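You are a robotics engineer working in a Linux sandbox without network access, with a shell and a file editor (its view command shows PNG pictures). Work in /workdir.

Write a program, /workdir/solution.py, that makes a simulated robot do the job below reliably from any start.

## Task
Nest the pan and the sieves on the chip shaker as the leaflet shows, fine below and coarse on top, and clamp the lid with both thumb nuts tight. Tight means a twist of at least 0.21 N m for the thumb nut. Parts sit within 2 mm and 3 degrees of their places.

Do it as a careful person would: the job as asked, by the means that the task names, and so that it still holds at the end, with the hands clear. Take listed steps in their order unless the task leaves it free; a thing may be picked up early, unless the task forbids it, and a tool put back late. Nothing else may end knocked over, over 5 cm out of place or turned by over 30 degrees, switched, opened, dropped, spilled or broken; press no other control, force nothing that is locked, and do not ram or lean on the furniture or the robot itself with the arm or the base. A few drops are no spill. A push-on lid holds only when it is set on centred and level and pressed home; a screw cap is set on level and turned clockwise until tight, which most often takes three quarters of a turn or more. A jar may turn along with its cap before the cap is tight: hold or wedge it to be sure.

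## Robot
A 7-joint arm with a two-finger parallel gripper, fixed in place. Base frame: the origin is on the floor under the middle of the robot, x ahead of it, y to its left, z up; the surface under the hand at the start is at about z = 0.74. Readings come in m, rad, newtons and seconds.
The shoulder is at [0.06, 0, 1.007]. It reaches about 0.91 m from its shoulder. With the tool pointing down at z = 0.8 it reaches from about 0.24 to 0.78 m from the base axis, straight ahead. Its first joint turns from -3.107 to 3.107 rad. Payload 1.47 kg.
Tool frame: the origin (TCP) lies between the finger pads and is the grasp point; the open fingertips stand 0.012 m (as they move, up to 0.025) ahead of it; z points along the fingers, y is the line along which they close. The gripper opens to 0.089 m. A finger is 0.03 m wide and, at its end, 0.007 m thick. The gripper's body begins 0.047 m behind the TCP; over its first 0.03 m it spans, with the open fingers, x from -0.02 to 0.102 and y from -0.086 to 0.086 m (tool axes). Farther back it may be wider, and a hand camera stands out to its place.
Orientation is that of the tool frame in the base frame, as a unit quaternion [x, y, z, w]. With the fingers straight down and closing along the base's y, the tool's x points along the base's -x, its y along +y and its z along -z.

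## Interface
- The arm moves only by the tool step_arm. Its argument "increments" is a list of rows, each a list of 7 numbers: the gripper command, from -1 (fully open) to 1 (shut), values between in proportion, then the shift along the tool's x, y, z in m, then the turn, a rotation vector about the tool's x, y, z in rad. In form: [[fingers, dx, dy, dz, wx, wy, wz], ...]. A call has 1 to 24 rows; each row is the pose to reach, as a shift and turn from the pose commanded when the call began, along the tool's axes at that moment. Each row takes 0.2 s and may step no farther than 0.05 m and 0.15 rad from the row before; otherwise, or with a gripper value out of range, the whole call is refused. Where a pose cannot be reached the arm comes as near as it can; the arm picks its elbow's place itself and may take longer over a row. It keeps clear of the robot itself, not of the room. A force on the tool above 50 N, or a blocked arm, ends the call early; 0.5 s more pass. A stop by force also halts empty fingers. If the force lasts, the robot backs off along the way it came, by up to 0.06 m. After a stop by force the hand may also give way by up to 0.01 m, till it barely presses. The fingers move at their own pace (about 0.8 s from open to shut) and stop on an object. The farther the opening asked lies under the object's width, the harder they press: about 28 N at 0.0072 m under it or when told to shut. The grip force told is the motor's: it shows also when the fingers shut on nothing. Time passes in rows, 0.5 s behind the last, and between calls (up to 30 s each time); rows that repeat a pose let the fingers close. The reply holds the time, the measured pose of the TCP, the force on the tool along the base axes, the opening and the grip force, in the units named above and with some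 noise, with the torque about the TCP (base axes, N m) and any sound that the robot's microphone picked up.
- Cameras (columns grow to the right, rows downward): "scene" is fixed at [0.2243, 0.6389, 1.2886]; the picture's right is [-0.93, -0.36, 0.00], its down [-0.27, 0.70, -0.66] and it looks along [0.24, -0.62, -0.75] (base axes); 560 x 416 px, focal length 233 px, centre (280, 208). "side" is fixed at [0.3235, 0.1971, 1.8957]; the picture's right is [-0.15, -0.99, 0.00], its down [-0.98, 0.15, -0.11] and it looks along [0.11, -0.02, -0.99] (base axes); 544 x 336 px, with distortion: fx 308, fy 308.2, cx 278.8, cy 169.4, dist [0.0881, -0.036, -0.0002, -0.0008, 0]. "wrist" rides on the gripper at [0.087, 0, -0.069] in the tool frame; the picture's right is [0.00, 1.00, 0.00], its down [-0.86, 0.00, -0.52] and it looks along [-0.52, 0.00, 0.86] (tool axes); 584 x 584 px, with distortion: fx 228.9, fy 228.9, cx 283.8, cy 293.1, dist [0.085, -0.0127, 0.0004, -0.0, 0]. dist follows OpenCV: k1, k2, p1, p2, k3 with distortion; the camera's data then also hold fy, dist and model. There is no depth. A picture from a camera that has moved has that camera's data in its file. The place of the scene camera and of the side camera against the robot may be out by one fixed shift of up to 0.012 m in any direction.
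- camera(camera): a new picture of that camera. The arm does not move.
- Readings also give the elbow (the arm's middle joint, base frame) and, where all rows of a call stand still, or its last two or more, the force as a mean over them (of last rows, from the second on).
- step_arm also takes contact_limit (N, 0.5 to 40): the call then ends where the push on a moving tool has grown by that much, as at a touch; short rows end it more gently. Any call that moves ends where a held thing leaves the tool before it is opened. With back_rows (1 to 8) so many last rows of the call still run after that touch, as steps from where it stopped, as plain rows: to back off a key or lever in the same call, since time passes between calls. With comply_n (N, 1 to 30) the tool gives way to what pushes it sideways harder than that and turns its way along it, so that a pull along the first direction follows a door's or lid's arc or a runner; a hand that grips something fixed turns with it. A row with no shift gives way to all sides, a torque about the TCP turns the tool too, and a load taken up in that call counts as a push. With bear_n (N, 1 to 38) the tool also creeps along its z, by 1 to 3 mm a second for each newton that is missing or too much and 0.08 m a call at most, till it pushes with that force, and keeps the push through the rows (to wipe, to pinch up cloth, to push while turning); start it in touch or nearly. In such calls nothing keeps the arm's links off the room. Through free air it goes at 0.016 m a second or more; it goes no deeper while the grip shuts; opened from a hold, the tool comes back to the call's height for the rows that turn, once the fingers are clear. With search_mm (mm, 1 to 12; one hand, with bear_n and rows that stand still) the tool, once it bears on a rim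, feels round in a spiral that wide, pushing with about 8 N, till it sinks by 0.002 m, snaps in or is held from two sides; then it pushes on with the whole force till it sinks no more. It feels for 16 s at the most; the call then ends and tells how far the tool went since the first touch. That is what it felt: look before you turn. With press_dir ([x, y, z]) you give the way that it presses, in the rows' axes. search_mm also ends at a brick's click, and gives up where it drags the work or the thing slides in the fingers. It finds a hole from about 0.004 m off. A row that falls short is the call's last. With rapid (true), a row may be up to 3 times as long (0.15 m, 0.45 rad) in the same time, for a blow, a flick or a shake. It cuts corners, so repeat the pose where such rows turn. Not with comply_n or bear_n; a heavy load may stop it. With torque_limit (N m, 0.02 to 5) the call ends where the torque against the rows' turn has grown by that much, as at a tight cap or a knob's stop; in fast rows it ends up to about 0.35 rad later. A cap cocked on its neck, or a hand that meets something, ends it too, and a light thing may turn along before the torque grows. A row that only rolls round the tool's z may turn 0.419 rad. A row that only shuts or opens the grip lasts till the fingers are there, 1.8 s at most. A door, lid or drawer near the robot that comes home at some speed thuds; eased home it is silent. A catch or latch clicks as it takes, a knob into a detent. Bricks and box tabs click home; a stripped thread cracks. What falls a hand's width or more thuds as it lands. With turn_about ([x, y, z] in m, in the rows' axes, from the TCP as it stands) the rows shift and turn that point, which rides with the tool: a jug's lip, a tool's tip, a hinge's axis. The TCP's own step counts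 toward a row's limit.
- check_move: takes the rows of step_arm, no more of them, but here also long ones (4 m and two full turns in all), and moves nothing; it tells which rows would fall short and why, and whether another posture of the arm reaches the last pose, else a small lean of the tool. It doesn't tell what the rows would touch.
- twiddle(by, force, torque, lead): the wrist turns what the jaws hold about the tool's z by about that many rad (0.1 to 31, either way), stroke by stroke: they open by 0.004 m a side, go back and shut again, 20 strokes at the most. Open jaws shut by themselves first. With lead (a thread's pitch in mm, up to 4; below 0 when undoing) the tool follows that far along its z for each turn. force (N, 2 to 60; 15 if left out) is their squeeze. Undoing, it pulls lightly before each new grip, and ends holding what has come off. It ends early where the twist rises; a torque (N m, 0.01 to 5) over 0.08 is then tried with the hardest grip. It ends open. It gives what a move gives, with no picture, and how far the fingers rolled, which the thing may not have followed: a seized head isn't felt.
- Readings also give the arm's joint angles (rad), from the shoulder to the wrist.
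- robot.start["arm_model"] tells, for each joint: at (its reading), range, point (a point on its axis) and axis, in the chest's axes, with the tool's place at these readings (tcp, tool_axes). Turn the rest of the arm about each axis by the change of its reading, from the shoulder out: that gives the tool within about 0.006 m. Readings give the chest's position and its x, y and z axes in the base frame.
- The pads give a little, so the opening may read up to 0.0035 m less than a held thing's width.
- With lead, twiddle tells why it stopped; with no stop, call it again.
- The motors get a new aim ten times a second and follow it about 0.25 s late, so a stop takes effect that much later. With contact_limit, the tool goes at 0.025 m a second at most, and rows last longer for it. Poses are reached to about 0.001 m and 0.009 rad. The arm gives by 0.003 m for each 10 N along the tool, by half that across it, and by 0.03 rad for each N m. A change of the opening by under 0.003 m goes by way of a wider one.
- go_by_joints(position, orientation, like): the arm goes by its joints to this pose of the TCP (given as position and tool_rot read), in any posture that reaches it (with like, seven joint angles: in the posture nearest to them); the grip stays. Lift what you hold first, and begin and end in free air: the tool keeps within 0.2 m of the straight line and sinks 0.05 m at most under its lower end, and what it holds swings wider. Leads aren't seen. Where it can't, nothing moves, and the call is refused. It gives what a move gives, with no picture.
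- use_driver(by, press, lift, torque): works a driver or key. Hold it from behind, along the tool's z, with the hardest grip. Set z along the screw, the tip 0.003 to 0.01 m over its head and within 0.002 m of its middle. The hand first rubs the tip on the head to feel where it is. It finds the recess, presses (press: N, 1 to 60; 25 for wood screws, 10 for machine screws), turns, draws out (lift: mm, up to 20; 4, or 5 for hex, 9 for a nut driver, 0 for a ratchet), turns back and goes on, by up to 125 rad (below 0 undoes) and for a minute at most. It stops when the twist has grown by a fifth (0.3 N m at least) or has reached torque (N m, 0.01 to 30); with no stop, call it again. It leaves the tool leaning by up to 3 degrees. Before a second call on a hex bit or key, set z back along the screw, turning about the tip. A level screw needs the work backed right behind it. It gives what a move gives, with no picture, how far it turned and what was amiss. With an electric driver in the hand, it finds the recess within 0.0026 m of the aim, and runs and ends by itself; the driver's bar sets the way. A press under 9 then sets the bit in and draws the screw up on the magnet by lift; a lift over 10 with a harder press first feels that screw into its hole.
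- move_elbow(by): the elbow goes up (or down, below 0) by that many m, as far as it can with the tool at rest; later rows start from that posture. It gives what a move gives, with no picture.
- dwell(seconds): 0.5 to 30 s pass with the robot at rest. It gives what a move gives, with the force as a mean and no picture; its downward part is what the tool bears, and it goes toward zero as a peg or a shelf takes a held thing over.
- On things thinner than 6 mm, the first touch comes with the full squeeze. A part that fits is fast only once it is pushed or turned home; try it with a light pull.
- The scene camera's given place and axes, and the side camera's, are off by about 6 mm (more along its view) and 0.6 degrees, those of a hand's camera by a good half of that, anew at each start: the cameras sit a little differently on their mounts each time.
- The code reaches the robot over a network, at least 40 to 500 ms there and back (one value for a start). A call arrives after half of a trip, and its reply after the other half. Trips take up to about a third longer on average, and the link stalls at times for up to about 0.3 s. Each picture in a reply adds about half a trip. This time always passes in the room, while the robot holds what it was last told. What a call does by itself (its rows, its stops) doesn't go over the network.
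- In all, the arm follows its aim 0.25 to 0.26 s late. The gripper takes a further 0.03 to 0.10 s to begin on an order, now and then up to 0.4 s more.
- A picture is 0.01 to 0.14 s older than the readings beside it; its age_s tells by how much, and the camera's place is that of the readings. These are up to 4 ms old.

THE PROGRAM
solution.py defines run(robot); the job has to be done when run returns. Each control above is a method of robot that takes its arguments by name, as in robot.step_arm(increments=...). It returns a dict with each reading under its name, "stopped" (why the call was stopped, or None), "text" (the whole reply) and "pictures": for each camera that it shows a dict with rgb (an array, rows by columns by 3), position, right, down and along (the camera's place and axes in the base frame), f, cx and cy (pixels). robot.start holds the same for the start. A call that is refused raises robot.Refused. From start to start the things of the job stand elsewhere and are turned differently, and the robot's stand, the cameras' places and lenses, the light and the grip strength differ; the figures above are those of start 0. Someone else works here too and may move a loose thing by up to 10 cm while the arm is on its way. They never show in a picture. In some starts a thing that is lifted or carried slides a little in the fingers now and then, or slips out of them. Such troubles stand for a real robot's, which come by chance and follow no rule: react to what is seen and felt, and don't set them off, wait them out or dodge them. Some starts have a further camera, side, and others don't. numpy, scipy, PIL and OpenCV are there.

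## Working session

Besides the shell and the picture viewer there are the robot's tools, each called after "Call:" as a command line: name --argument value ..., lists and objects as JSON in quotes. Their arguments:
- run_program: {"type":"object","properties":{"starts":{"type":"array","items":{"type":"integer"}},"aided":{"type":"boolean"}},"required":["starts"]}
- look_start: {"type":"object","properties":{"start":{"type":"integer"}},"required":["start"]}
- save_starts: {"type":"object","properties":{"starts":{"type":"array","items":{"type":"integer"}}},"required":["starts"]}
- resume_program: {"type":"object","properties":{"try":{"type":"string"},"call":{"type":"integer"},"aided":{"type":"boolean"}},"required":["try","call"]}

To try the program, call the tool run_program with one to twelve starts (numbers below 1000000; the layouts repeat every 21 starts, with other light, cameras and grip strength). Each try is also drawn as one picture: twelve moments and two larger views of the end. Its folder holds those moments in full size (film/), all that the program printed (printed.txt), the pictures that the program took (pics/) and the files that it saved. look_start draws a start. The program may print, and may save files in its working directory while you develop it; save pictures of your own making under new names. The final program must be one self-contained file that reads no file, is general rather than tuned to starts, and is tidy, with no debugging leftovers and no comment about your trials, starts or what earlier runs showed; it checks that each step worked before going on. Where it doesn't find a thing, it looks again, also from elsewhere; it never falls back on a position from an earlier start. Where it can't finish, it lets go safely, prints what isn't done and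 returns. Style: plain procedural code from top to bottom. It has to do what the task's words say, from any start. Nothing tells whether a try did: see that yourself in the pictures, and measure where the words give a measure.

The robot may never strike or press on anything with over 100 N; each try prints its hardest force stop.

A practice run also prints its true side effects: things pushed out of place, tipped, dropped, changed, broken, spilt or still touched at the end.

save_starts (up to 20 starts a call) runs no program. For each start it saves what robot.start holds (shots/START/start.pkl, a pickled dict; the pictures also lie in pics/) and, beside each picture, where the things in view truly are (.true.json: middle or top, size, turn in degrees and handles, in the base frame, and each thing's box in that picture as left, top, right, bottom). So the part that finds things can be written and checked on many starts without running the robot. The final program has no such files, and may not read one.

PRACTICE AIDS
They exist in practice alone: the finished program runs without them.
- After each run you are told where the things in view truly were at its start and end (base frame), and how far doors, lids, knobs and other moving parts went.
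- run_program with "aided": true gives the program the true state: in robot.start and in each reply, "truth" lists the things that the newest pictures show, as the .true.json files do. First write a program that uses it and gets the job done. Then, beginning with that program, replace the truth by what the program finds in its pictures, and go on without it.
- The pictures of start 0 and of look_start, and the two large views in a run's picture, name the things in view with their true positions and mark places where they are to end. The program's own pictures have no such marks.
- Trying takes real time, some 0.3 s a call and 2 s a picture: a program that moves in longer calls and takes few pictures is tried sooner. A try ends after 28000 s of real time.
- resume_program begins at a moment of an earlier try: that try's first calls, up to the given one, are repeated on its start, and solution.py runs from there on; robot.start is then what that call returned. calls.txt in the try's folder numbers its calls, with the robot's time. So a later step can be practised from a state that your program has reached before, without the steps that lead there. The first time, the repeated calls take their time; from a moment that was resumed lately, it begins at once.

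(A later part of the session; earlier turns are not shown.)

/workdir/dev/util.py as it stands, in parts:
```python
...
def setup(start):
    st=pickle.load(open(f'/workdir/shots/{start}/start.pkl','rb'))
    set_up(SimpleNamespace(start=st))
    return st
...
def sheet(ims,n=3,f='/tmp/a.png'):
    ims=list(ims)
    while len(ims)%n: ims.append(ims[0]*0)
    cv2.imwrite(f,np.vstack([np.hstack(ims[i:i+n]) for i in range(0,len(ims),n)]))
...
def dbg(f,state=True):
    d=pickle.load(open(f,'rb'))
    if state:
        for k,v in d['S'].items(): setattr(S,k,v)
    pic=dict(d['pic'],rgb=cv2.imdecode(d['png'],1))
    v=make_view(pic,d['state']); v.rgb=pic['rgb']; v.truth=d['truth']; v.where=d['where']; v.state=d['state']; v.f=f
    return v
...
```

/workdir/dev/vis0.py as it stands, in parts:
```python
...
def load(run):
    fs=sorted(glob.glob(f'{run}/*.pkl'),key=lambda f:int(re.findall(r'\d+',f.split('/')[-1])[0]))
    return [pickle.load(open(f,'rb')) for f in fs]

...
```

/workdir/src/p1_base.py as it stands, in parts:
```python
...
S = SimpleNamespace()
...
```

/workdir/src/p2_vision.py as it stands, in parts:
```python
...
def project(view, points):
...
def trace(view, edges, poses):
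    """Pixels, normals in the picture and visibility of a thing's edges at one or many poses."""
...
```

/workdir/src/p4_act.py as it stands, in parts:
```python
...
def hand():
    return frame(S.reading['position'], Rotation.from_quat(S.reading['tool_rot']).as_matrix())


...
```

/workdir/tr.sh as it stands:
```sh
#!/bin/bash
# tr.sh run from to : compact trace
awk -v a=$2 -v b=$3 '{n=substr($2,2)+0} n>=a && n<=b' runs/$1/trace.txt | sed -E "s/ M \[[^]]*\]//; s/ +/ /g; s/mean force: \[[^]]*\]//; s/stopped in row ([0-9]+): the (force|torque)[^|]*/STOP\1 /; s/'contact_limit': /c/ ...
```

```bash
cd /workdir; grep -n "start_nut\|run_down\|tighten" runs/016_start15/trace.txt | cut -c1-150; sed -n 373,470p runs/016_start15/trace.txt | sed -E "s/ +/ /g; s/mean force: \[[^]]*\]//; s/stopped in row ([0-9]+): the (force|torque)[^|]*/STOP\1 /; s/'contact_limit': /c/; s/'torque_limit': /t/; s/0\.([0-9]{4})/.\1/g" | cut -c1-230
```

```text
373: 299.7 #177   > start_nut [5]
432: 403.1 #221   < start_nut  = <0.7335 -0.1316 0.9416 y-76.2 t0.0>
434: 403.1 #221  > run_down [<0.7335 -0.1316 0.9416 y-76.2 t0.0>, 0.0005]
534: 579.8 #289  < run_down  = <0.7335 -0.1316 0.9355 y-22.2 t0.0>
560: 603.0 #303   > start_nut [6]
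580: 639.5 #314   < start_nut  = <0.5930 -0.1629 0.9414 y-88.8 t0.0>
582: 639.5 #314  > run_down [<0.5930 -0.1629 0.9414 y-88.8 t0.0>, 0.0005]
654: 743.7 #364  < run_down  = <0.5930 -0.1629 0.9355 y19.2 t0.0>
655: 743.7 #364  > tighten [<0.5930 -0.1629 0.9355 y19.2 t0.0>]
694: 820.1 #391  < tighten  = <0.5930 -0.1629 0.9331 y-63.0 t0.0>
695: 820.1 #391  > tighten [<0.7335 -0.1316 0.9355 y-22.2 t0.0>]
733: 891.8 #417  < tighten  = <0.7335 -0.1316 0.9339 y-57.1 t0.0>
734: 891.8 #417  > tighten [<0.5930 -0.1629 0.9331 y-63.0 t0.0>]
761: 932.9 #436  < tighten  = <0.5930 -0.1629 0.9325 y83.4 t0.0>
 299.7 #177 > start_nut [5]
 299.7 #177 > bring [5]
 302.8 #178 go_b 0 <.7333 -.1313 1.0290 y36.8 t9.5 v> e [0.2, 0.6, -0.0] F [0.4, 0.4, -1.8] M [0.0, 0.0, -0.01] g .0287 
 302.8 #179 look 49 thumb nut[0.735, -0.131, 1.01]y-8.0t4
 302.8 #179 < best_fit = [<.7355 -.1320 1.0016 y36.8 t5.0>, .8192]
 302.8 #179 load [-.0023 0. .0279] axis [ .0998 0. -0.995 ] True
 302.8 #179 < best_fit = [<.6631 -.1478 .7390 y12.9 t0.0>, .6701]
 302.8 #179 < shaker_stays = True
 302.8 #179 < bring = <.7335 -.1316 .9420 y36.8 t0.0>
 304.7 #180 step 3 <.7331 -.1316 .9863 y36.9 t5.9 v> e [0.0, 0.3, 0.3] F [0.2, 0.0, -1.2] M [-0.01, 0.0, -0.01] g .0287 
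 304.7 #181 look 50 thumb nut[0.734, -0.131, 0.967]y-8.0t0
 304.7 #181 < best_fit = [<.7330 -.1317 .9587 y37.0 t0.0>, .8064]
 304.7 #181 load [-.0023 0. .0279] axis [ .0998 0. -0.995 ] True
 306.5 #182 step 2 <.7332 -.1317 .9799 y36.9 t5.9 v> e [0.1, 0.2, 0.9] F [-0.7, -0.1, 0.0] M [0.0, 0.01, -0.03] g .0287 
 308.8 #183 step 11 {c3} <.7324 -.1317 .9704 y36.9 t5.8 v> e [-0.7, 0.2, 5.4] F [-1.1, 0.4, -1.0] M [0.0, 0.02, 0.0] g .0287 STOP8 
 310.2 #184 step 3 <.7325 -.1320 .9700 y51.8 t5.8 v> e [-0.2, -0.2, -0.7] F [0.2, 0.2, -1.7] M [0.03, -0.02, -0.23] g .0301 
 311.6 #185 step 3 {c3} <.7325 -.1320 .9700 y51.8 t5.8 v> e [-0.2, -0.2, 1.3] F [-0.8, 0.1, 1.1] M [0.01, 0.05, -0.22] g .0301 
 315.8 #186 step 17 {t0.15} <.7327 -.1304 .9696 y-73.7 t5.6 v> e [0.1, 0.5, 0.9] F [-4.8, 1.5, 2.5] M [0.02, 0.04, 0.02] g .0301 
 317.7 #187 step 6 {c5} <.7327 -.1305 .9696 y-73.8 t5.5 v> e [0.1, 0.4, -4.1] F [-2.2, 1.4, -2.6] M [0.04, -0.11, 0.0] g .0301 
 318.9 #188 step 2 <.7328 -.1305 .9697 y-73.6 t5.4 v> e [-0.2, 0.2, -8.6] F [0.7, 0.8, -20.1] M [0.12, -0.06, -0.06] g .0301 
 323.8 #189 step 17 <.7321 -.1329 .9794 y52.3 t5.7 v> e [-0.1, -0.8, 3.7] F [0.2, 0.4, -0.7] M [0.01, 0.02, 0.03] g .0301 
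 326.1 #190 step 4 <.7334 -.1311 .9871 y36.5 t5.6 v> e [0.3, 0.8, 1.1] F [-0.2, -0.1, -0.7] M [0.02, -0.05, 0.02] g .0295 
 326.1 #191 look 51 thumb nut[0.734, -0.131, 0.968]y-17.0t1
 326.1 #191 < best_fit = [<.7333 -.1313 .9595 y31.2 t0.7>, .8320]
 326.1 #191 load [-.0023 0. .0279] axis [ .0998 0. -0.995 ] True
 327.8 #192 step 2 <.7342 -.1317 .9797 y36.5 t5.6 v> e [1.1, 0.2, 0.7] F [-0.6, 0.1, -0.9] M [-0.01, 0.04, -0.02] g .0295 
 330.0 #193 step 11 {c3} <.7331 -.1319 .9737 y36.5 t5.6 v> e [0.0, 0.0, 8.7] F [-1.6, 0.0, 0.2] M [0.01, 0.06, 0.02] g .0295 STOP7 
 336.1 #194 step 2 {'bear_n': 8, 'search_mm': 6} <.7325 -.1316 .9692 y36.3 t5.5 v> e [-0.8, 0.3, -4.4] F [-0.9, -0.5, 1.4] M [0.03, 0.01, -0.01] g .0295 stopped in row 2: it sank and bears again, or is h  | the tool went since the
 337.5 #195 step 3 <.7325 -.1318 .9692 y51.9 t5.5 v> e [-0.2, -0.2, 0.4] F [-0.7, 0.3, 0.6] M [0.02, 0.02, -0.12] g .0295 
 339.1 #196 step 4 {c3} <.7325 -.1318 .9692 y51.9 t5.6 v> e [-0.2, -0.2, 2.4] F [0.3, 0.7, 3.1] M [0.03, 0.07, -0.09] g .0295 
 343.3 #197 step 17 {t0.15} <.7328 -.1307 .9688 y-74.1 t5.5 v> e [-0.1, 0.5, 2.0] F [-3.8, 0.8, 2.7] M [-0.03, 0.0, 0.02] g .0295 
 345.2 #198 step 6 {c5} <.7328 -.1307 .9688 y-74.1 t5.4 v> e [-0.1, 0.5, -3.0] F [-4.0, 1.3, -1.2] M [0.03, -0.12, -0.03] g .0295 
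 346.4 #199 step 2 <.7328 -.1308 .9689 y-74.0 t5.2 v> e [-0.6, 0.1, -8.2] F [-1.0, 2.9, -17.4] M [0.05, -0.02, 0.04] g .0295 
 350.8 #200 step 17 <.7330 -.1323 .9807 y52.0 t5.1 v> e [0.5, -0.6, 6.6] F [0.0, -0.3, -0.2] M [-0.02, 0.01, 0.01] g .0295 
 352.4 #201 step 4 <.7330 -.1319 .9852 y36.9 t5.9 v> e [-0.1, 0.0, -0.8] F [-0.2, 0.1, -0.6] M [0.01, 0.02, 0.0] g .0295 
 352.4 #202 look 52 thumb nut[0.733, -0.132, 0.967]y-31.0t1
 352.4 #202 < best_fit = [<.7331 -.1319 .9582 y41.7 t1.4>, .8232]
 352.4 #202 load [-.0023 0. .0279] axis [ .0998 0. -0.995 ] True
 354.1 #203 step 2 <.7331 -.1319 .9782 y36.9 t5.9 v> e [0.0, 0.0, -0.8] F [0.5, -0.5, -1.5] M [0.02, -0.01, 0.0] g .0295 
 356.4 #204 step 11 {c3} <.7330 -.1314 .9695 y36.9 t5.9 v> e [-0.1, 0.5, 4.5] F [-0.7, 0.3, 0.7] M [0.0, 0.03, -0.02] g .0295 STOP8 
 364.9 #205 step 2 {'bear_n': 8, 'search_mm': 7} <.7333 -.1311 .9690 y38.1 t6.3 v> e [0.2, 0.3, -0.3] F [-0.2, -0.3, -0.1] M [-0.01, -0.06, -0.02] g .0291 stopped in row 2: it sank and bears again, or is h  | the tool went since t
 366.3 #206 step 3 <.7335 -.1307 .9690 y51.3 t6.4 v> e [0.3, 0.4, -0.0] F [0.6, 1.0, -0.2] M [0.03, 0.01, -0.4] g .0293 
 367.9 #207 step 4 {c3} <.7335 -.1307 .9690 y51.3 t6.4 v> e [0.3, 0.4, 2.0] F [0.4, 0.0, 2.8] M [0.05, 0.09, -0.31] g .0293 
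 372.0 #208 step 17 {t0.15} <.7333 -.1323 .9685 y-74.5 t6.3 v> e [-0.8, -0.7, 1.5] F [-4.5, 1.6, 4.9] M [0.0, 0.06, -0.01] g .0293 
 374.2 #209 step 7 {c5} <.7333 -.1323 .9685 y-74.6 t6.1 v> e [-0.8, -0.7, -3.5] F [-5.1, 1.3, -1.0] M [0.05, -0.11, -0.02] g .0293 
 375.4 #210 step 2 <.7335 -.1323 .9685 y-74.5 t5.9 v> e [-0.6, 0.2, -8.3] F [-2.5, 0.5, -13.1] M [0.04, -0.14, 0.0] g .0293 
 379.7 #211 step 17 <.7346 -.1309 .9804 y51.5 t6.3 v> e [0.8, 0.1, 8.0] F [-0.2, -0.4, -0.4] M [0.01, 0.01, -0.01] g .0293 
 381.4 #212 step 4 <.7331 -.1316 .9844 y37.0 t5.8 v> e [0.0, 0.3, -1.6] F [-0.2, 0.7, -0.5] M [0.01, -0.01, 0.01] g .0293 
 381.4 #213 look 53 thumb nut[0.732, -0.132, 0.967]y-41.0t1
 381.4 #213 < best_fit = [<.7315 -.1328 .9579 y34.7 t0.2>, .8279]
 381.4 #213 load [-.0047 -0. .0261] axis [ .0993 .0015 -.9951] True
 383.1 #214 step 2 <.7351 -.1300 .9759 y39.2 t5.8 v> e [-0.0, 0.3, -1.6] F [-1.0, -0.3, -1.7] M [0.0, -0.04, 0.0] g .0293 
 385.0 #215 step 11 {c3} <.7347 -.1305 .9724 y39.2 t5.8 v> e [-0.4, -0.2, 8.9] F [-0.1, 0.4, -1.0] M [0.02, 0.03, -0.01] g .0293 STOP6 
 392.7 #216 step 2 {'bear_n': 8, 'search_mm': 8} <.7339 -.1304 .9692 y38.7 t6.1 v> e [-0.8, 0.2, -3.5] F [1.2, -0.4, -0.1] M [0.04, -0.01, -0.02] g .0293 stopped in row 2: it sank and bears again, or is h  | the tool went since th
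 394.1 #217 step 3 <.7337 -.1302 .9691 y51.6 t6.2 v> e [0.3, -0.1, -0.1] F [-0.1, -0.1, 0.0] M [-0.02, 0.05, -0.25] g .0304 
 395.5 #218 step 4 {c3} <.7336 -.1302 .9691 y51.8 t6.3 v> e [0.2, -0.1, 1.9] F [1.1, -0.9, -0.1] M [0.0, 0.05, -0.22] g .0304 STOP3 
 399.6 #219 step 17 {t0.15} <.7335 -.1323 .9685 y-73.9 t6.4 v> e [0.1, 1.2, -0.6] F [0.7, 2.4, -2.1] M [0.0, -0.04, -0.03] g .0304 
 401.7 #220 step 6 {c5} <.7336 -.1323 .9685 y-73.9 t6.2 v> e [0.2, 1.2, -5.6] F [0.3, 1.7, -0.8] M [0.07, -0.03, -0.03] g .0304 STOP6 
 403.1 #221 step 2 <.7335 -.1324 .9685 y-73.9 t6.4 v> e [-0.1, 0.1, -0.2] F [0.6, 0.2, 0.2] M [0.03, -0.03, 0.0] g 0.048 
 403.1 #221 < start_nut = <.7335 -.1316 .9416 y-76.2 t0.0>
 403.1 #221 < fit_part = <.7335 -.1316 .9416 y-76.2 t0.0>
 403.1 #221 > run_down [<.7335 -.1316 .9416 y-76.2 t0.0>, .0005]
 403.1 #221 < turning_grip = [<-.0004 .0000 .0276 y0.0 t5.7 v>, .9068, -1.2932]
 404.4 #222 step 2 <.7331 -.1311 .9693 y-74.0 t5.7 v> e [-0.3, 0.1, 0.2] F [0.2, 0.2, 0.2] M [0.01, -0.01, 0.01] g 0.048 
 404.4 #222 > stroke [<.7335 -.1316 .9416 y-76.2 t0.0>, [<-.0004 .0000 .0276 y0.0 t5.7 v>, .9068, -1.2932], 3.4726, .2800, .2000]
 408.3 #223 step 16 <.7328 -.1316 .9696 y43.7 t5.7 v> e [-0.4, 0.3, 0.5] F [-0.2, 0.0, 0.3] M [0.03, -0.02, -0.02] g 0.048 
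 409.9 #224 step 2 <.7328 -.1316 .9693 y43.8 t5.7 v> e [-0.4, 0.3, 0.2] F [0.0, -0.3, 0.0] M [-0.03, 0.01, -0.02] g .0293 
 413.8 #225 step 16 {t.21978201627087054} <.7330 -.1311 .9689 y-74.0 t5.6 v> e [-0.4, 0.1, -0.2] F [-4.1, 1.2, 0.7] M [0.03, -0.03, 0.02] g .0293 
 415.6 #226 step 2 <.7330 -.1311 .9689 y-74.0 t5.6 v> e [-0.4, 0.1, -0.2] F [0.3, 0.7, -0.1] M [0.01, 0.04, 0.0] g .0437 
 415.6 #226 < stroke = [<.7335 -.1316 .9412 y-74.1 t0.0>, False]
 415.6 #226 > stroke [<.7335 -.1316 .9412 y-74.1 t0.0>, [<-.0004 .0000 .0276 y0.0 t5.7 v>, .9068, -1.2932], 28.4149, .2800, .2000]
 419.6 #227 step 16 <.7334 -.1319 .9691 y45.9 t5.4 v> e [0.1, -0.0, -0.0] F [-0.7, -0.2, -0.7] M [0.0, 0.0, -0.01] g .0437 
 421.2 #228 step 2 <.7331 -.1314 .9694 y45.9 t5.4 v> e [-0.2, 0.5, 0.3] F [-1.6, 1.2, 1.4] M [0.03, 0.07, 0.04] g .0294 
 425.1 #229 step 16 {t.16022070594711152} <.7330 -.1314 .9689 y-74.4 t5.6 v> e [-0.4, -0.2, -0.2] F [-1.9, -0.5, 0.2] M [0.07, -0.04, 0.05] g .0294 
 426.5 #230 step 2 <.7334 -.1305 .9690 y-74.4 t5.6 v> e [-0.0, 0.7, -0.1] F [-0.4, -0.4, 0.3] M [-0.01, 0.02, 0.01] g .0437 
 426.5 #230 < stroke = [<.7335 -.1316 .9407 y-74.1 t0.0>, False]
 426.5 #230 > stroke [<.7335 -.1316 .9407 y-74.1 t0.0>, [<-.0004 .0000 .0276 y0.0 t5.7 v>, .9068, -1.2932], 26.3205, .2800, .2000]
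 430.5 #231 step 16 <.7333 -.1320 .9692 y45.7 t5.7 v> e [0.0, -0.1, 0.1] F [0.1, -0.8, -0.2] M [0.01, -0.01, 0.02] g .0437 
 431.6 #232 step 2 <.7332 -.1319 .9682 y45.6 t5.6 v> e [-0.1, -0.0, -0.1] F [-0.6, 0.2, -0.1] M [0.01, -0.02, 0.0] g .0437 
 433.2 #233 step 2 <.7329 -.1316 .9684 y45.6 t5.6 v> e [-0.4, 0.3, 0.1] F [-1.0, 1.1, 0.4] M [0.03, 0.09, -0.01] g .0296 
 437.1 #234 step 16 {t.21070725556759576} <.7330 -.1309 .9679 y-74.0 t5.7 v> e [-0.4, 0.3, -0.4] F [-1.2, 0.6, -0.1] M [-0.01, -0.04, -0.04] g .0296 
 438.7 #235 step 2 <.7330 -.1309 .9679 y-74.0 t5.7 v> e [-0.4, 0.3, -0.4] F [0.5, -0.2, -0.7] M [-0.05, -0.01, -0.01] g .0437 
 438.7 #235 < stroke = [<.7335 -.1316 .9403 y-74.1 t0.0>, False]
 438.7 #235 > stroke [<.7335 -.1316 .9403 y-74.1 t0.0>, [<-.0004 .0000 .0276 y0.0 t5.7 v>, .9068, -1.2932], 24.2261, .2800, .2000]
 442.7 #236 step 16 <.7332 -.1314 .9687 y45.8 t5.7 v> e [-0.1, 0.5, 0.4] F [-0.3, 0.0, -0.2] M [0.01, 0.01, -0.01] g .0437 
 444.2 #237 step 2 <.7331 -.1310 .9684 y45.8 t5.6 v> e [-0.2, 0.9, 0.1] F [-0.8, 0.1, 0.0] M [0.03, 0.05, 0.02] g .0297 
 448.2 #238 step 16 {t.17957704675833996} <.7332 -.1314 .9679 y-74.1 t5.7 v> e [-0.2, -0.2, -0.4] F [-0.9, -0.1, 1.1] M [-0.05, -0.03, -0.03] g .0297 
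 449.6 #239 step 2 <.7332 -.1314 .9679 y-74.1 t5.7 v> e [-0.2, -0.2, -0.4] F [-0.1, -0.5, 0.6] M [0.02, 0.03, -0.01] g .0437 
 449.6 #239 < stroke = [<.7335 -.1316 .9399 y-74.1 t0.0>, False]
 449.6 #239 > stroke [<.7335 -.1316 .9399 y-74.1 t0.0>, [<-.0004 .0000 .0276 y0.0 t5.7 v>, .9068, -1.2932], 22.1317, .2800, .2000]
 453.5 #240 step 16 <.7333 -.1325 .9683 y45.8 t5.9 v> e [0.0, -0.6, -0.0] F [0.1, 0.3, 0.2] M [-0.03, 0.02, 0.01] g .0437 
 454.7 #241 step 2 <.7332 -.1323 .9675 y45.8 t5.9 v> e [-0.1, -0.4, 0.0] F [1.1, 0.1, -0.2] M [-0.02, 0.02, 0.03] g .0437 
 456.3 #242 step 2 <.7326 -.1319 .9676 y45.8 t5.8 v> e [-0.7, -0.0, 0.1] F [-1.5, 1.4, 0.0] M [0.04, 0.04, 0.04] g .0297 
 460.2 #243 step 16 {t.16177423024378568} <.7327 -.1308 .9671 y-74.1 t5.6 v> e [-0.7, 0.4, -0.4] F [-4.8, 1.7, 2.3] M [0.05, -0.07, 0.02] g .0297 
 462.2 #244 step 2 <.7327 -.1308 .9671 y-74.1 t5.6 v> e [-0.7, 0.4, -0.4] F [-0.1, 0.2, 0.5] M [0.01, 0.02, 0.01] g .0435 
 462.2 #244 < stroke = [<.7335 -.1316 .9395 y-74.1 t0.0>, False]
 462.2 #244 > stroke [<.7335 -.1316 .9395 y-74.1 t0.0>, [<-.0004 .0000 .0276 y0.0 t5.7 v>, .9068, -1.2932], 2.0373, .2800, .2000]
 466.2 #245 step 16 <.7331 -.1320 .9676 y45.8 t5.7 v> e [-0.2, -0.1, 0.1] F [0.3, 0.3, 1.0] M [0.03, -0.01, -0.03] g .0435 
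```

```bash
cd /workdir; for f in runs/01[1-6]*/trace.txt; do n=$(grep -c "! fit_part\|! fetch" $f); [ $n -gt 0 ] && echo $f $n; done; grep -l -i "left the\|thud\|slip" runs/*/trace.txt; grep -h -i "left the\|thud\|slip" runs/*/trace.txt | sed -E "s/ +/ /g" | cut -c1-330 | head -20
```

```text
runs/012_start1/trace.txt 1
runs/012_start10/trace.txt 1
runs/012_start11/trace.txt 1
runs/012_start2/trace.txt 1
runs/012_start3/trace.txt 1
runs/012_start4/trace.txt 1
runs/012_start6/trace.txt 1
runs/012_start7/trace.txt 1
runs/014_start0/trace.txt 1
runs/014_start1/trace.txt 5
runs/014_start10/trace.txt 10
runs/014_start3/trace.txt 2
runs/014_start5/trace.txt 2
runs/014_start6/trace.txt 4
runs/014_start8/trace.txt 2
runs/016_start0/trace.txt 10
runs/016_start10/trace.txt 5
runs/016_start15/trace.txt 2
runs/016_start2/trace.txt 1
runs/016_start3/trace.txt 2
runs/016_start5/trace.txt 1
runs/016_start6/trace.txt 15
runs/016_start7/trace.txt 7
runs/016_start8/trace.txt 1
runs/012_start5/trace.txt
runs/014_start10/trace.txt
runs/016_start10/trace.txt
 357.3 #217 step 2 <0.5778 -0.1535 0.9726 y-86.0 t3.6 v> F [0.0, 0.1, 0.7] M [0.0, -0.06, -0.03] g 0.0479 j3 -0.236 mean force: [-0.26, -0.16, -0.12] | heard: thud
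 404.5 #246 step 2 <0.4372 -0.1924 0.9758 y-96.3 t8.4 v> F [1.2, 0.3, 0.0] M [-0.01, 0.0, 0.0] g 0.0481 j3 0.38 mean force: [-0.04, -0.08, -0.18] | heard: thud
 513.5 #298 step 13 {'torque_limit': 0.28} <0.4359 -0.1925 0.9654 y71.4 t1.3 v> F [-8.0, -6.3, 5.2] M [-0.09, 0.21, 0.0] g 0.0077 j3 -0.024 stopped in row 5: the held thing left the tool; the commanded pose is 
 515.5 #299 < stroke = [<0.4389 -0.1858 0.9318 y71.5 t0.0>, stopped in row 5: the held thing left the tool; the commande]
 670.6 #372 step 13 {'torque_limit': 0.28} <0.5805 -0.1463 0.9662 y71.9 t0.2 v> F [-2.7, 4.7, 6.5] M [0.1, 0.09, -0.03] g 0.0077 j3 0.012 stopped in row 4: the held thing left the tool; the commanded pose is 
 672.6 #373 < stroke = [<0.5784 -0.1502 0.9319 y71.9 t0.0>, stopped in row 4: the held thing left the tool; the commande]
 720.5 #400 step 13 {'torque_limit': 0.28} <0.4426 -0.1841 0.9582 y20.6 t0.2 v> F [0.2, -1.0, 0.5] M [0.06, 0.01, 0.0] g 0.0 j3 -0.049 stopped in row 6: the held thing left the tool; the commanded pose is 
 722.3 #401 < stroke = [<0.4389 -0.1858 0.9314 y20.9 t0.0>, stopped in row 6: the held thing left the tool; the commande]
 320.2 #199 step 5 <0.4165 -0.2404 0.8261 y16.0 t28.8 v> F [0.0, 0.1, 0.5] M [-0.01, -0.01, -0.01] g 0.0 j3 -0.099 stopped in row 5: the held thing left the tool; the commanded pose is 
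 413.8 #247 go_b 0 <0.5529 -0.0801 1.1199 y-9.2 t20.1 v> F [0.1, -0.5, -0.2] M [0.0, 0.01, 0.0] g 0.0003 j3 0.002 the held thing left the tool; the commanded pose is now the measured o heard: thud
 238.3 #152 step 8 <0.5174 -0.3188 1.0302 y-34.0 t11.7 v> e [-0.7, 1.2, 0.3] F [-0.1, -1.0, 0.1] M [0.01, -0.01, 0.01] g 0.0001 stopped in row 8: the held thing left the tool; th heard: thud
```

```bash
cd /workdir; grep -n "fit_part\|! " runs/016_start10/trace.txt | cut -c1-120 | head -40; grep -n "fit_part\|! " runs/016_start6/trace.txt | cut -c1-120 | head -30
```

```text
24:  28.6 #14   > fit_part [0]
69:  63.5 #35   < fit_part  = <0.6783 -0.1100 0.7856 y-27.6 t0.1>
70:  63.5 #35   > fit_part [1]
114:  95.2 #56    ! stack Lost()
115:  95.2 #56   ! fit_part Lost()
118:  97.4 #57   > fit_part [1]
160: 122.8 #76   < fit_part  = <0.6789 -0.1096 0.8198 y-27.6 t0.1>
161: 122.8 #76   > fit_part [2]
208: 158.8 #99   < fit_part  = <0.6788 -0.1109 0.8537 y-12.6 t0.1>
209: 158.8 #99   > fit_part [3]
253: 187.4 #119  < fit_part  = <0.6788 -0.1094 0.8878 y-12.6 t0.1>
254: 187.4 #119  > fit_part [4]
299: 219.6 #140  < fit_part  = <0.6800 -0.1107 0.9290 y-13.3 t1.0>
300: 219.6 #140  > fit_part [5]
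323: 238.3 #152    ! grasp Lost()
324: 238.3 #152   ! fetch Lost()
325: 238.3 #152  ! fit_part Lost()
328: 239.9 #153  > fit_part [5]
356: 241.0 #162    ! locate Failed('the nut does not stay where it is seen')
357: 241.0 #162   ! fetch Failed('the nut does not stay where it is seen')
358: 241.0 #162  ! fit_part Failed('the nut does not stay where it is seen')
56:  67.6 #32   > fit_part [0]
107: 109.2 #60    ! stack Lost()
108: 109.2 #60   ! fit_part Lost()
111: 111.6 #61   > fit_part [0]
131: 129.9 #71     ! grasp Lost()
132: 129.9 #71    ! fetch Lost()
133: 129.9 #71   ! fit_part Lost()
136: 132.2 #72   > fit_part [0]
146: 137.1 #74     ! grasp Lost()
147: 137.1 #74    ! fetch Lost()
148: 137.1 #74   ! fit_part Lost()
151: 139.3 #75   > fit_part [0]
170: 156.7 #84     ! grasp Lost()
171: 156.7 #84    ! fetch Lost()
172: 156.7 #84   ! fit_part Lost()
175: 159.0 #85   > fit_part [0]
185: 164.0 #87     ! grasp Lost()
186: 164.0 #87    ! fetch Lost()
187: 164.0 #87   ! fit_part Lost()
190: 166.2 #88   > fit_part [0]
209: 182.8 #97     ! grasp Lost()
210: 182.8 #97    ! fetch Lost()
211: 182.8 #97   ! fit_part Lost()
214: 185.1 #98   > fit_part [0]
224: 189.9 #100    ! grasp Lost()
225: 189.9 #100   ! fetch Lost()
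226: 189.9 #100  ! fit_part Lost()
229: 192.2 #101  > fit_part [0]
239: 196.7 #103    ! grasp Lost()
240: 196.7 #103   ! fetch Lost()
```

```bash
cd /workdir; ./tr.sh 016_start10 141 156 230; echo; grep -n -B7 -A6 "left the tool" runs/014_start10/trace.txt | sed -E "s/ M \[[^]]*\]//; s/ +/ /g" | cut -c1-200 | head -50; grep -n "Lost" runs/014_start6/trace.txt | head
```

```text
 221.4 #141 step 2 <.6801 -.1098 1.0297 y76.8 t0.7 v> e [0.2, 0.4, -0.2] F [0.5, -0.2, 0.1] g .0481 
 224.2 #142 go_b 0 <.5182 -.3188 1.0300 y-47.5 t11.5 v> e [0.4, -0.1, 0.1] F [0.9, -0.3, -0.1] g .0481 
 224.2 #143 look 41 
 224.2 #143 < note_parts = [[nut, <.5188 -.3205 .7399 y-3.8 t0.0>], [nut, <.4203 -.2406 .7399 y2.6 t0.0>]]
 224.2 #143 < locate = <.5188 -.3205 .7399 y-3.8 t0.0>
 224.2 #143 < choose_grip [nut, <.5188 -.3205 .7399 y-3.8 t0.0>, <.7489 -.1259 .9429 y-12.6 t0.0>] = way(<.5181 -.3200 .7686 y-33.8 t11.5 v> c0.023)
 224.2 #143 > grasp [nut, <.5188 -.3205 .7399 y-3.8 t0.0>, way(<.5181 -.3200 .7686 y-33.8 t11.5 v> c0.023)]
 226.6 #144 go_b 0 <.5177 -.3203 1.0299 y-33.9 t11.5 v> e [-0.4, -0.3, 0.0] F [0.7, 0.2, -0.1] g .0481 
 229.0 #145 step 8 <.5191 -.3193 .8238 y-34.0 t11.4 v> e [1.0, 0.7, 0.2] F [0.4, -0.7, 0.0] g .0481 
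 229.0 #146 look 42 
 229.0 #146 < best_fit = [<.5182 -.3205 .7399 y-4.7 t0.0>, .8180]
 230.3 #147 step 2 <.5188 -.3189 .8042 y-34.5 t11.5 v> e [1.3, 1.1, 0.6] F [-0.6, 0.2, 0.4] g .0481 
 232.6 #148 step 8 {c4} <.5173 -.3195 .7683 y-34.5 t11.5 v> e [-0.2, 0.5, -0.3] F [1.2, 0.4, 0.0] g .0481 
 234.0 #149 step 2 <.5176 -.3193 .7684 y-34.5 t11.5 v> e [0.1, 0.7, -0.2] F [-0.6, 0.5, 0.5] g .0289 
 235.6 #150 step 5 <.5175 -.3202 .8242 y-34.5 t11.5 v> e [0.0, -0.2, 0.6] F [-0.1, -0.3, -0.6] g .0289 
 235.6 #151 look 43 thumb nut[0.519, -0.321, 0.804]y40.0t0
 235.6 #151 < best_fit = [<.5192 -.3213 .7949 y-35.5 t3.6>, .7998]
 235.6 #151 load [-.0045 0. .0282] axis [ .1987 0. -.9801] True
 238.3 #152 step 8 <.5174 -.3188 1.0302 y-34.0 t11.7 v> e [-0.7, 1.2, 0.3] F [-0.1, -1.0, 0.1] g .0001 stopped in row 8: the held thing left the tool; th heard: thud
 238.3 #152 ! grasp Lost()
 238.3 #152 ! fetch Lost()
 238.3 #152 ! fit_part Lost()
 238.3 #152 > get_clear [nut]
 239.9 #153 step 2 <.5175 -.3188 1.0301 y-34.0 t11.7 v> e [0.1, -0.1, -0.1] F [0.3, 0.0, 0.4] g .0477 
 239.9 #153 > fit_part [5]
 239.9 #153 > fetch [nut, <.7489 -.1259 .9429 y-12.6 t0.0>, <.7489 -.1259 .9429 y-12.6 t0.0>]
 239.9 #153 > locate [nut, <.7489 -.1259 .9429 y-12.6 t0.0>, <.7489 -.1259 .9429 y-12.6 t0.0>]
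 239.9 #153 < choose_grip [nut, <.5186 -.3194 .7399 y0.0 t0.0>, <.7489 -.1259 .9429 y-12.6 t0.0>] = way(<.5178 -.3190 .7686 y-30.0 t11.5 v> c0.023)
 241.0 #154 go_b 0 <.5177 -.3190 1.0296 y-30.1 t11.6 v> e [-0.1, -0.0, -0.3] F [0.4, -0.7, 0.5] g .0477 
 241.0 #155 look 44 thumb nut[0.504, -0.325, 0.755]y108.0t90
 241.0 #155 < note_parts = [[nut, <.4199 -.2403 .7399 y9.9 t0.0>]]
 241.0 #155 < choose_grip [nut, <.5186 -.3194 .7399 y0.0 t0.0>, <.7489 -.1259 .9429 y-12.6 t0.0>] = way(<.5178 -.3190 .7686 y-30.0 t11.5 v> c0.023)
 241.0 #156 look 45 
 241.0 #156 < note_parts = [[nut, <.4201 -.2408 .7399 y-12.5 t0.0>]]
 241.0 #156 < choose_grip [nut, <.5186 -.3194 .7399 y0.0 t0.0>, <.7489 -.1259 .9429 y-12.6 t0.0>] = way(<.5178 -.3190 .7686 y-30.0 t11.5 v> c0.023)

411- 310.8 #193 look 55 
412- 310.8 #193 < best_fit = [<0.4197 -0.2405 0.7396 y16.4 t0.0>, 0.8289]
413- 312.1 #194 step 2 <0.4182 -0.2419 0.8073 y16.1 t28.8 v> F [-0.1, -0.9, 0.3] g 0.0488 j3 -0.086 
414- 313.2 #195 step 2 <0.4165 -0.2414 0.8051 y16.0 t28.8 v> F [0.1, 0.3, 0.0] g 0.0488 j3 -0.084 
415- 314.2 #196 step 2 <0.4166 -0.2413 0.8064 y16.0 t28.8 v> F [-0.8, 0.1, 0.5] g 0.0488 j3 -0.086 
416- 316.6 #197 step 9 {'contact_limit': 4} <0.4162 -0.2402 0.7709 y16.0 t28.8 v> F [0.7, -0.5, 0.5] g 0.0488 j3 -0.061 
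417- 318.1 #198 step 2 <0.4161 -0.2402 0.7710 y16.0 t28.8 v> F [0.2, -0.6, 0.7] g 0.0287 j3 -0.061 mean force: [0.06, -0.16, 0.16]
418: 320.2 #199 step 5 <0.4165 -0.2404 0.8261 y16.0 t28.8 v> F [0.0, 0.1, 0.5] g 0.0 j3 -0.099 stopped in row 5: the held thing left the tool; the commanded pose is 
419- 320.2 #199 ! grasp Lost()
420- 320.2 #199 ! fetch Lost()
421- 320.2 #199 ! fit_part Lost()
422- 320.2 #199 > get_clear [nut]
423- 321.8 #200 step 2 <0.4165 -0.2404 0.8261 y16.0 t28.8 v> F [-1.0, 0.5, 0.6] g 0.0481 j3 -0.099 mean force: [-0.08, -0.02, 0.08]
424- 324.1 #201 step 8 <0.4162 -0.2404 1.0296 y16.0 t28.8 v> F [0.2, -0.9, 0.0] g 0.0481 j3 -0.108 
--
524- 406.6 #244 load [-0.0128 -0.0001 0.0308] axis [ 0.4417 0.014 -0.8971] True
525- 406.6 #244 < best_fit = [<0.6788 -0.1105 0.7396 y-12.7 t0.0>, 0.4009]
526- 406.6 #244 > survey [[shaker]]
527- 411.1 #245 go_b 0 <0.3850 -0.3799 1.1200 y-49.2 t20.3 v> F [-0.2, 0.1, -0.4] g 0.0289 j3 -0.005 
528- 411.1 #246 look 74 thumb nut[0.384, -0.379, 1.095]y116.0t8
529- 411.1 #246 < best_fit = [<0.3844 -0.3792 1.0871 y-49.6 t3.7>, 0.7654]
530- 411.1 #246 load [-0.0128 -0.0001 0.0308] axis [ 0.4417 0.014 -0.8971] True
531: 413.8 #247 go_b 0 <0.5529 -0.0801 1.1199 y-9.2 t20.1 v> F [0.1, -0.5, -0.2] g 0.0003 j3 0.002 the held thing left the tool; the commanded pose is now the measured o heard: thud
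532- 413.8 #247 ! survey Lost()
533- 413.8 #247 ! shaker_stays Lost()
534- 413.8 #247 ! bring Lost()
535- 413.8 #247 ! start_nut Lost()
536- 413.8 #247 ! fit_part Lost()
537- 413.8 #247 > get_clear [nut]
159: 164.9 #86    ! stack Lost()
160: 164.9 #86   ! fit_part Lost()
273: 251.2 #143    ! grasp Lost()
274: 251.2 #143   ! fetch Lost()
275: 251.2 #143  ! fit_part Lost()
```

```bash
cd /workdir; cat dev/util.py; python3 - <<'E'
import pickle,glob,cv2
fs=sorted(glob.glob('runs/016_start10/v*.pkl'))
print(fs[-1])
d=pickle.load(open(fs[-1],'rb'))
for t in d['truth']: print(t)
im=cv2.imdecode(d['png'],1)[...,::-1]
cv2.imwrite('/tmp/a.png',cv2.resize(im,None,fx=1.7,fy=1.7,interpolation=cv2.INTER_CUBIC))
E
```

```text
import pickle, json, glob, time, sys
src=''.join(open(f'/workdir/src/{f}').read() for f in sorted(__import__('os').listdir('/workdir/src')) if f.endswith('.py'))
exec(compile(src,'src','exec'))
np.set_printoptions(precision=4,suppress=True,linewidth=170)
def tool(r): return frame(r['position'],Rotation.from_quat(r['tool_rot']).as_matrix())
def setup(start):
    st=pickle.load(open(f'/workdir/shots/{start}/start.pkl','rb'))
    set_up(SimpleNamespace(start=st))
    return st
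def truth(start):
    T={}
    for f in glob.glob(f'/workdir/shots/{start}/pics/*.true.json'):
        for t in json.load(open(f))['things']: T[(t['name'],tuple(t['centre']))]=t
    return list(T.values())
def loadview(f):
    r=pickle.load(open(f,'rb')); pic=r['pictures']['wrist']
    if 'state' in r: st=r['state']
    else:
        R=camera_axes(pic)@S.told_axes.T
        st=dict(position=pic['position']-np.array([-1.82,-1.06,0.05])*1e-3-R@[0.0867,0,-0.0692],finger_gap=0.089)
    v=make_view(pic,st); v.rgb=pic['rgb']; return v
def overlay(v,items,size=584,crop=True,pad=20):
    px=[]
    for kind,pose in items:
        p,n,seen=trace(v,edges_in(v,kind,pose),pose); px.append(p[seen] if seen.any() else p)
    px=np.vstack(px) if px else np.zeros((0,2))
    if crop:
        c=(px.min(0)+px.max(0))/2; h=(px.max(0)-px.min(0)).max()/2+pad; lo=c-h; s=size/(2*h)
    else: lo=np.zeros(2); s=size/584
    M=np.array([[s,0,-lo[0]*s],[0,s,-lo[1]*s]])
    im=cv2.warpAffine(v.rgb[...,::-1].copy(),M,(size,size),flags=cv2.INTER_CUBIC)
    m=cv2.warpAffine(v.open,M,(size,size),flags=cv2.INTER_NEAREST)
    cv2.drawContours(im,cv2.findContours(m,cv2.RETR_LIST,cv2.CHAIN_APPROX_SIMPLE)[0],-1,(255,0,255),1)
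    for q in (px-lo)*s: cv2.circle(im,(int(q[0]*16),int(q[1]*16)),16 if crop else 8,(0,255,255),-1,cv2.LINE_AA,4)
    return im
def sheet(ims,n=3,f='/tmp/a.png'):
    ims=list(ims)
    while len(ims)%n: ims.append(ims[0]*0)
    cv2.imwrite(f,np.vstack([np.hstack(ims[i:i+n]) for i in range(0,len(ims),n)]))
NAMES={'chip shaker':'shaker','catch pan':'pan','clamp lid':'lid','thumb nut':'nut'}
def dbg(f,state=True):
    d=pickle.load(open(f,'rb'))
    if state:
        for k,v in d['S'].items(): setattr(S,k,v)
    pic=dict(d['pic'],rgb=cv2.imdecode(d['png'],1))
    v=make_view(pic,d['state']); v.rgb=pic['rgb']; v.truth=d['truth']; v.where=d['where']; v.state=d['state']; v.f=f
    return v
def tpose(t):
    c=t['centre']; return upright((c[0],c[1],c[2]-t['size'][2]/2+(S.table-0.74)),np.radians(t['yaw']))
def label(im,text):
    cv2.putText(im,text,(4,14),0,0.45,(0,0,255),1); return im
runs/016_start10/v051.pkl
{'name': 'chip shaker', 'centre': [0.678, -0.11, 0.844], 'size': [0.2, 0.14, 0.208], 'yaw': -13.0, 'tilt': 0, 'foot_top_z': [0.74, 0.947]}
{'name': 'catch pan', 'centre': [0.678, -0.11, 0.807], 'size': [0.102, 0.102, 0.042], 'yaw': 6.0, 'tilt': 0, 'foot_top_z': [0.786, 0.828]}
{'name': 'fine sieve', 'centre': [0.678, -0.111, 0.841], 'size': [0.102, 0.102, 0.042], 'yaw': -129.0, 'tilt': 0, 'foot_top_z': [0.82, 0.862]}
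{'name': 'medium sieve', 'centre': [0.679, -0.111, 0.875], 'size': [0.102, 0.102, 0.042], 'yaw': 21.0, 'tilt': 0, 'foot_top_z': [0.854, 0.896]}
{'name': 'coarse sieve', 'centre': [0.679, -0.109, 0.909], 'size': [0.102, 0.102, 0.042], 'yaw': -23.0, 'tilt': 0, 'foot_top_z': [0.888, 0.93]}
{'name': 'clamp lid', 'centre': [0.68, -0.11, 0.945], 'size': [0.176, 0.106, 0.03], 'yaw': 167.0, 'tilt': 0, 'foot_top_z': [0.93, 0.96]}
{'name': 'thumb nut', 'centre': [0.504, -0.325, 0.755], 'size': [0.03, 0.03, 0.016], 'yaw': 108.0, 'tilt': 90, 'foot_top_z': [0.735, 0.775]}
{'name': 'thumb nut', 'centre': [0.42, -0.241, 0.748], 'size': [0.03, 0.03, 0.016], 'yaw': 120.0, 'tilt': 0, 'foot_top_z': [0.74, 0.756]}
```

View /tmp/a.png

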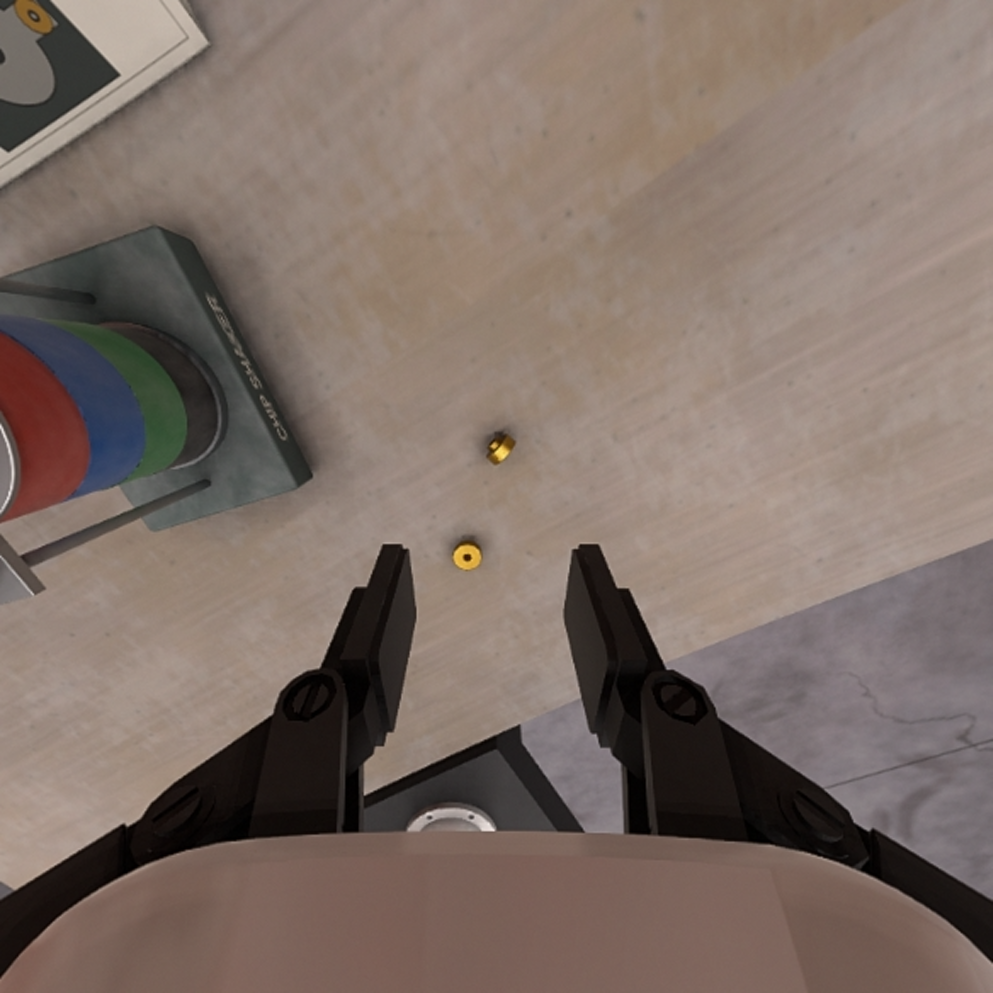

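```bash
cd /workdir; cat t21.py; cat t18.py | head -40; python3 - <<'E'
import re,glob,collections,numpy as np
R=collections.defaultdict(list)
for f in glob.glob('runs/016*/trace.txt'):
    ctx=None;kind=None;prev=''
    L=open(f).read().split('\n')
    for i,l in enumerate(L):
        m=re.search(r'> fit_part \[(\d)\]',l)
        if m: kind=int(m[1])
        m=re.search(r'< best_fit += \[<.*>, ([\d.]+)\]',l)
        if m and kind is not None:
            nxt=L[i+1]
            c='load' if ' load ' in nxt else 'shaker' if 'shaker_stays' in nxt else 'onstack' if 'see_on_stack' in nxt else 'nut' if 'see_nut' in nxt else 'last'
            R[(c,kind)].append(float(m[1]))
for k in sorted(R): print(k,len(R[k]),np.round(np.percentile(R[k],[0,10,50,100]),2))
E
```

```text
exec(open('dev/util.py').read())
import collections
R=collections.defaultdict(list)
for r in sorted(sum((glob.glob(a) for a in sys.argv[1:]),[])):
    L=open(r+'/trace.txt').read().split('\n')
    for i,l in enumerate(L):
        m=re.search(r' look (\d+) ',l)
        if not m: continue
        d=pickle.load(open(f'{r}/v{int(m.group(1)):03d}.pkl','rb')); w=[x for x in d['where'] if x not in('look','snapshot','<lambda>')][-1]
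        k=d['S']['held']
        fit=re.search(r'best_fit  = \[<(\S+) (\S+) (\S+) y(\S+) t(\S+)>, (\S+)\]',L[i+1])
        if not fit: continue
        v=list(map(float,fit.groups()))
        kind=k or {'stack':d['S']['left'][0] if d['S']['left'] else '', 'grasp':d['S']['left'][0] if d['S']['left'] else '','see_nut':'nut'}.get(w)
        if not kind: continue
        ts=[t for t in d['truth'] if NAMES.get(t['name'],t['name'])==kind]
        if not ts: continue
        t=min(ts,key=lambda t:np.linalg.norm(np.subtract(t['centre'],v[:3])))
        if t['tilt']>2: continue
        e=np.subtract(v[:3],t['centre'])+[0,0,t['size'][2]/2]
        if np.linalg.norm(e)>0.02: continue
        R[(kind if kind in('pan','lid','nut') else 'sieve','held' if k else '',w)].append([*(e*1000),v[5],(d['S']['table']-0.74)*1000,np.degrees(wrap(np.radians(v[3]-t['yaw']+15),FLAT)) if kind=='nut' else 0, v[4]])
for k,v in sorted(R.items()):
    v=np.array(v); print(k,len(v),'err',v[:,:3].mean(0).round(1),'sd',v[:,:3].std(0).round(1),'maxxy',np.hypot(v[:,0],v[:,1]).max().round(1),'score',np.percentile(v[:,3],[0,10,50]).round(2),'table',v[:,4].mean().round(1),'z-t sd',(v[:,2]-v[:,4]).std().round(1),'yaw',np.percentile(v[:,5],[0,10,90,100]).round(0),'tilt',v[:,6].max())
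exec(open('dev/util.py').read())
for r in sorted(sum((glob.glob(a) for a in sys.argv[1:]),[])):
    prev=None
    for f in sorted(glob.glob(r+'/v*.pkl')):
        d=pickle.load(open(f,'rb')); k=d['S']['held']
        if not k: prev=None; continue
        h=tool(d['state'])
        ts=[t for t in d['truth'] if NAMES.get(t['name'],t['name'])==k]
        if not ts: continue
        t=min(ts,key=lambda t:np.linalg.norm(t['centre']-h[:3,3]))
        loc=place(inverse(h),np.array([t['centre']]))[0]*1000
        exp=place(d['S']['load'],np.array([[0,0,{'nut':.008,'lid':.015}.get(k,.021)]]))[0]*1000
        ref=exp if prev is None else prev
        if np.linalg.norm(loc-ref)>(3 if prev is None else 2): print(f[5:],k,'first' if prev is None else '',(loc-ref).round(1),'tilt',t['tilt'],'hand',round(np.degrees(tilt_of(h))),d['where'][-4:-2])
        prev=loc
('last', 0) 24 [0.08 0.4  0.58 0.76]
('last', 1) 13 [0.56 0.59 0.69 0.73]
('last', 2) 9 [0.69 0.71 0.74 0.75]
('last', 3) 10 [0.7  0.71 0.73 0.74]
('last', 4) 10 [0.71 0.74 0.77 0.82]
('last', 5) 16 [0.78 0.78 0.8  0.84]
('last', 6) 7 [0.76 0.78 0.81 0.84]
('load', 0) 44 [0.42 0.47 0.71 0.79]
('load', 1) 39 [0.44 0.49 0.74 0.79]
('load', 2) 27 [0.67 0.71 0.75 0.83]
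('load', 3) 27 [0.7  0.72 0.75 0.79]
('load', 4) 31 [0.66 0.7  0.74 0.79]
('load', 5) 41 [0.69 0.78 0.82 0.89]
('load', 6) 21 [0.78 0.79 0.84 0.89]
('nut', 6) 21 [0.76 0.78 0.8  0.83]
('onstack', 0) 13 [0.51 0.52 0.57 0.73]
('onstack', 1) 13 [0.53 0.55 0.58 0.72]
('onstack', 2) 9 [0.69 0.71 0.72 0.76]
('onstack', 3) 9 [0.72 0.73 0.75 0.79]
('onstack', 4) 9 [0.7  0.72 0.74 0.79]
('shaker', 0) 13 [0.66 0.67 0.73 0.75]
('shaker', 1) 13 [0.54 0.54 0.58 0.61]
('shaker', 2) 9 [0.5  0.55 0.6  0.7 ]
('shaker', 3) 9 [0.53 0.56 0.59 0.71]
('shaker', 4) 9 [0.64 0.66 0.7  0.71]
('shaker', 5) 7 [0.67 0.69 0.71 0.77]
('shaker', 6) 7 [0.61 0.61 0.64 0.66]
```

```bash
cd /workdir; cat > t23.py <<'E'
exec(open('dev/util.py').read())
setup(10)
v=dbg('runs/016_start10/v051.pkl')
p=project(v,np.array([[0.504,-0.325,0.755]]))[0]
print(p, np.linalg.norm((v.hand@S.mount)[:3,3]-[0.504,-0.325,0.755]))
x,y=p.round().astype(int)
ims=[]
im=cv2.resize(v.rgb[y-20:y+20,x-20:x+20,::-1],None,fx=14,fy=14,interpolation=cv2.INTER_CUBIC); ims.append(im)
lg=np.log(v.colour[...,1]/v.colour[...,2])
ims.append(cv2.cvtColor(cv2.resize(np.clip(lg*200,0,255).astype(np.uint8),(560,560)),cv2.COLOR_GRAY2BGR))
sheet(ims,2)
E
python3 t23.py
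```

```text
[292.8405 262.9396] 0.36756689855559915
```

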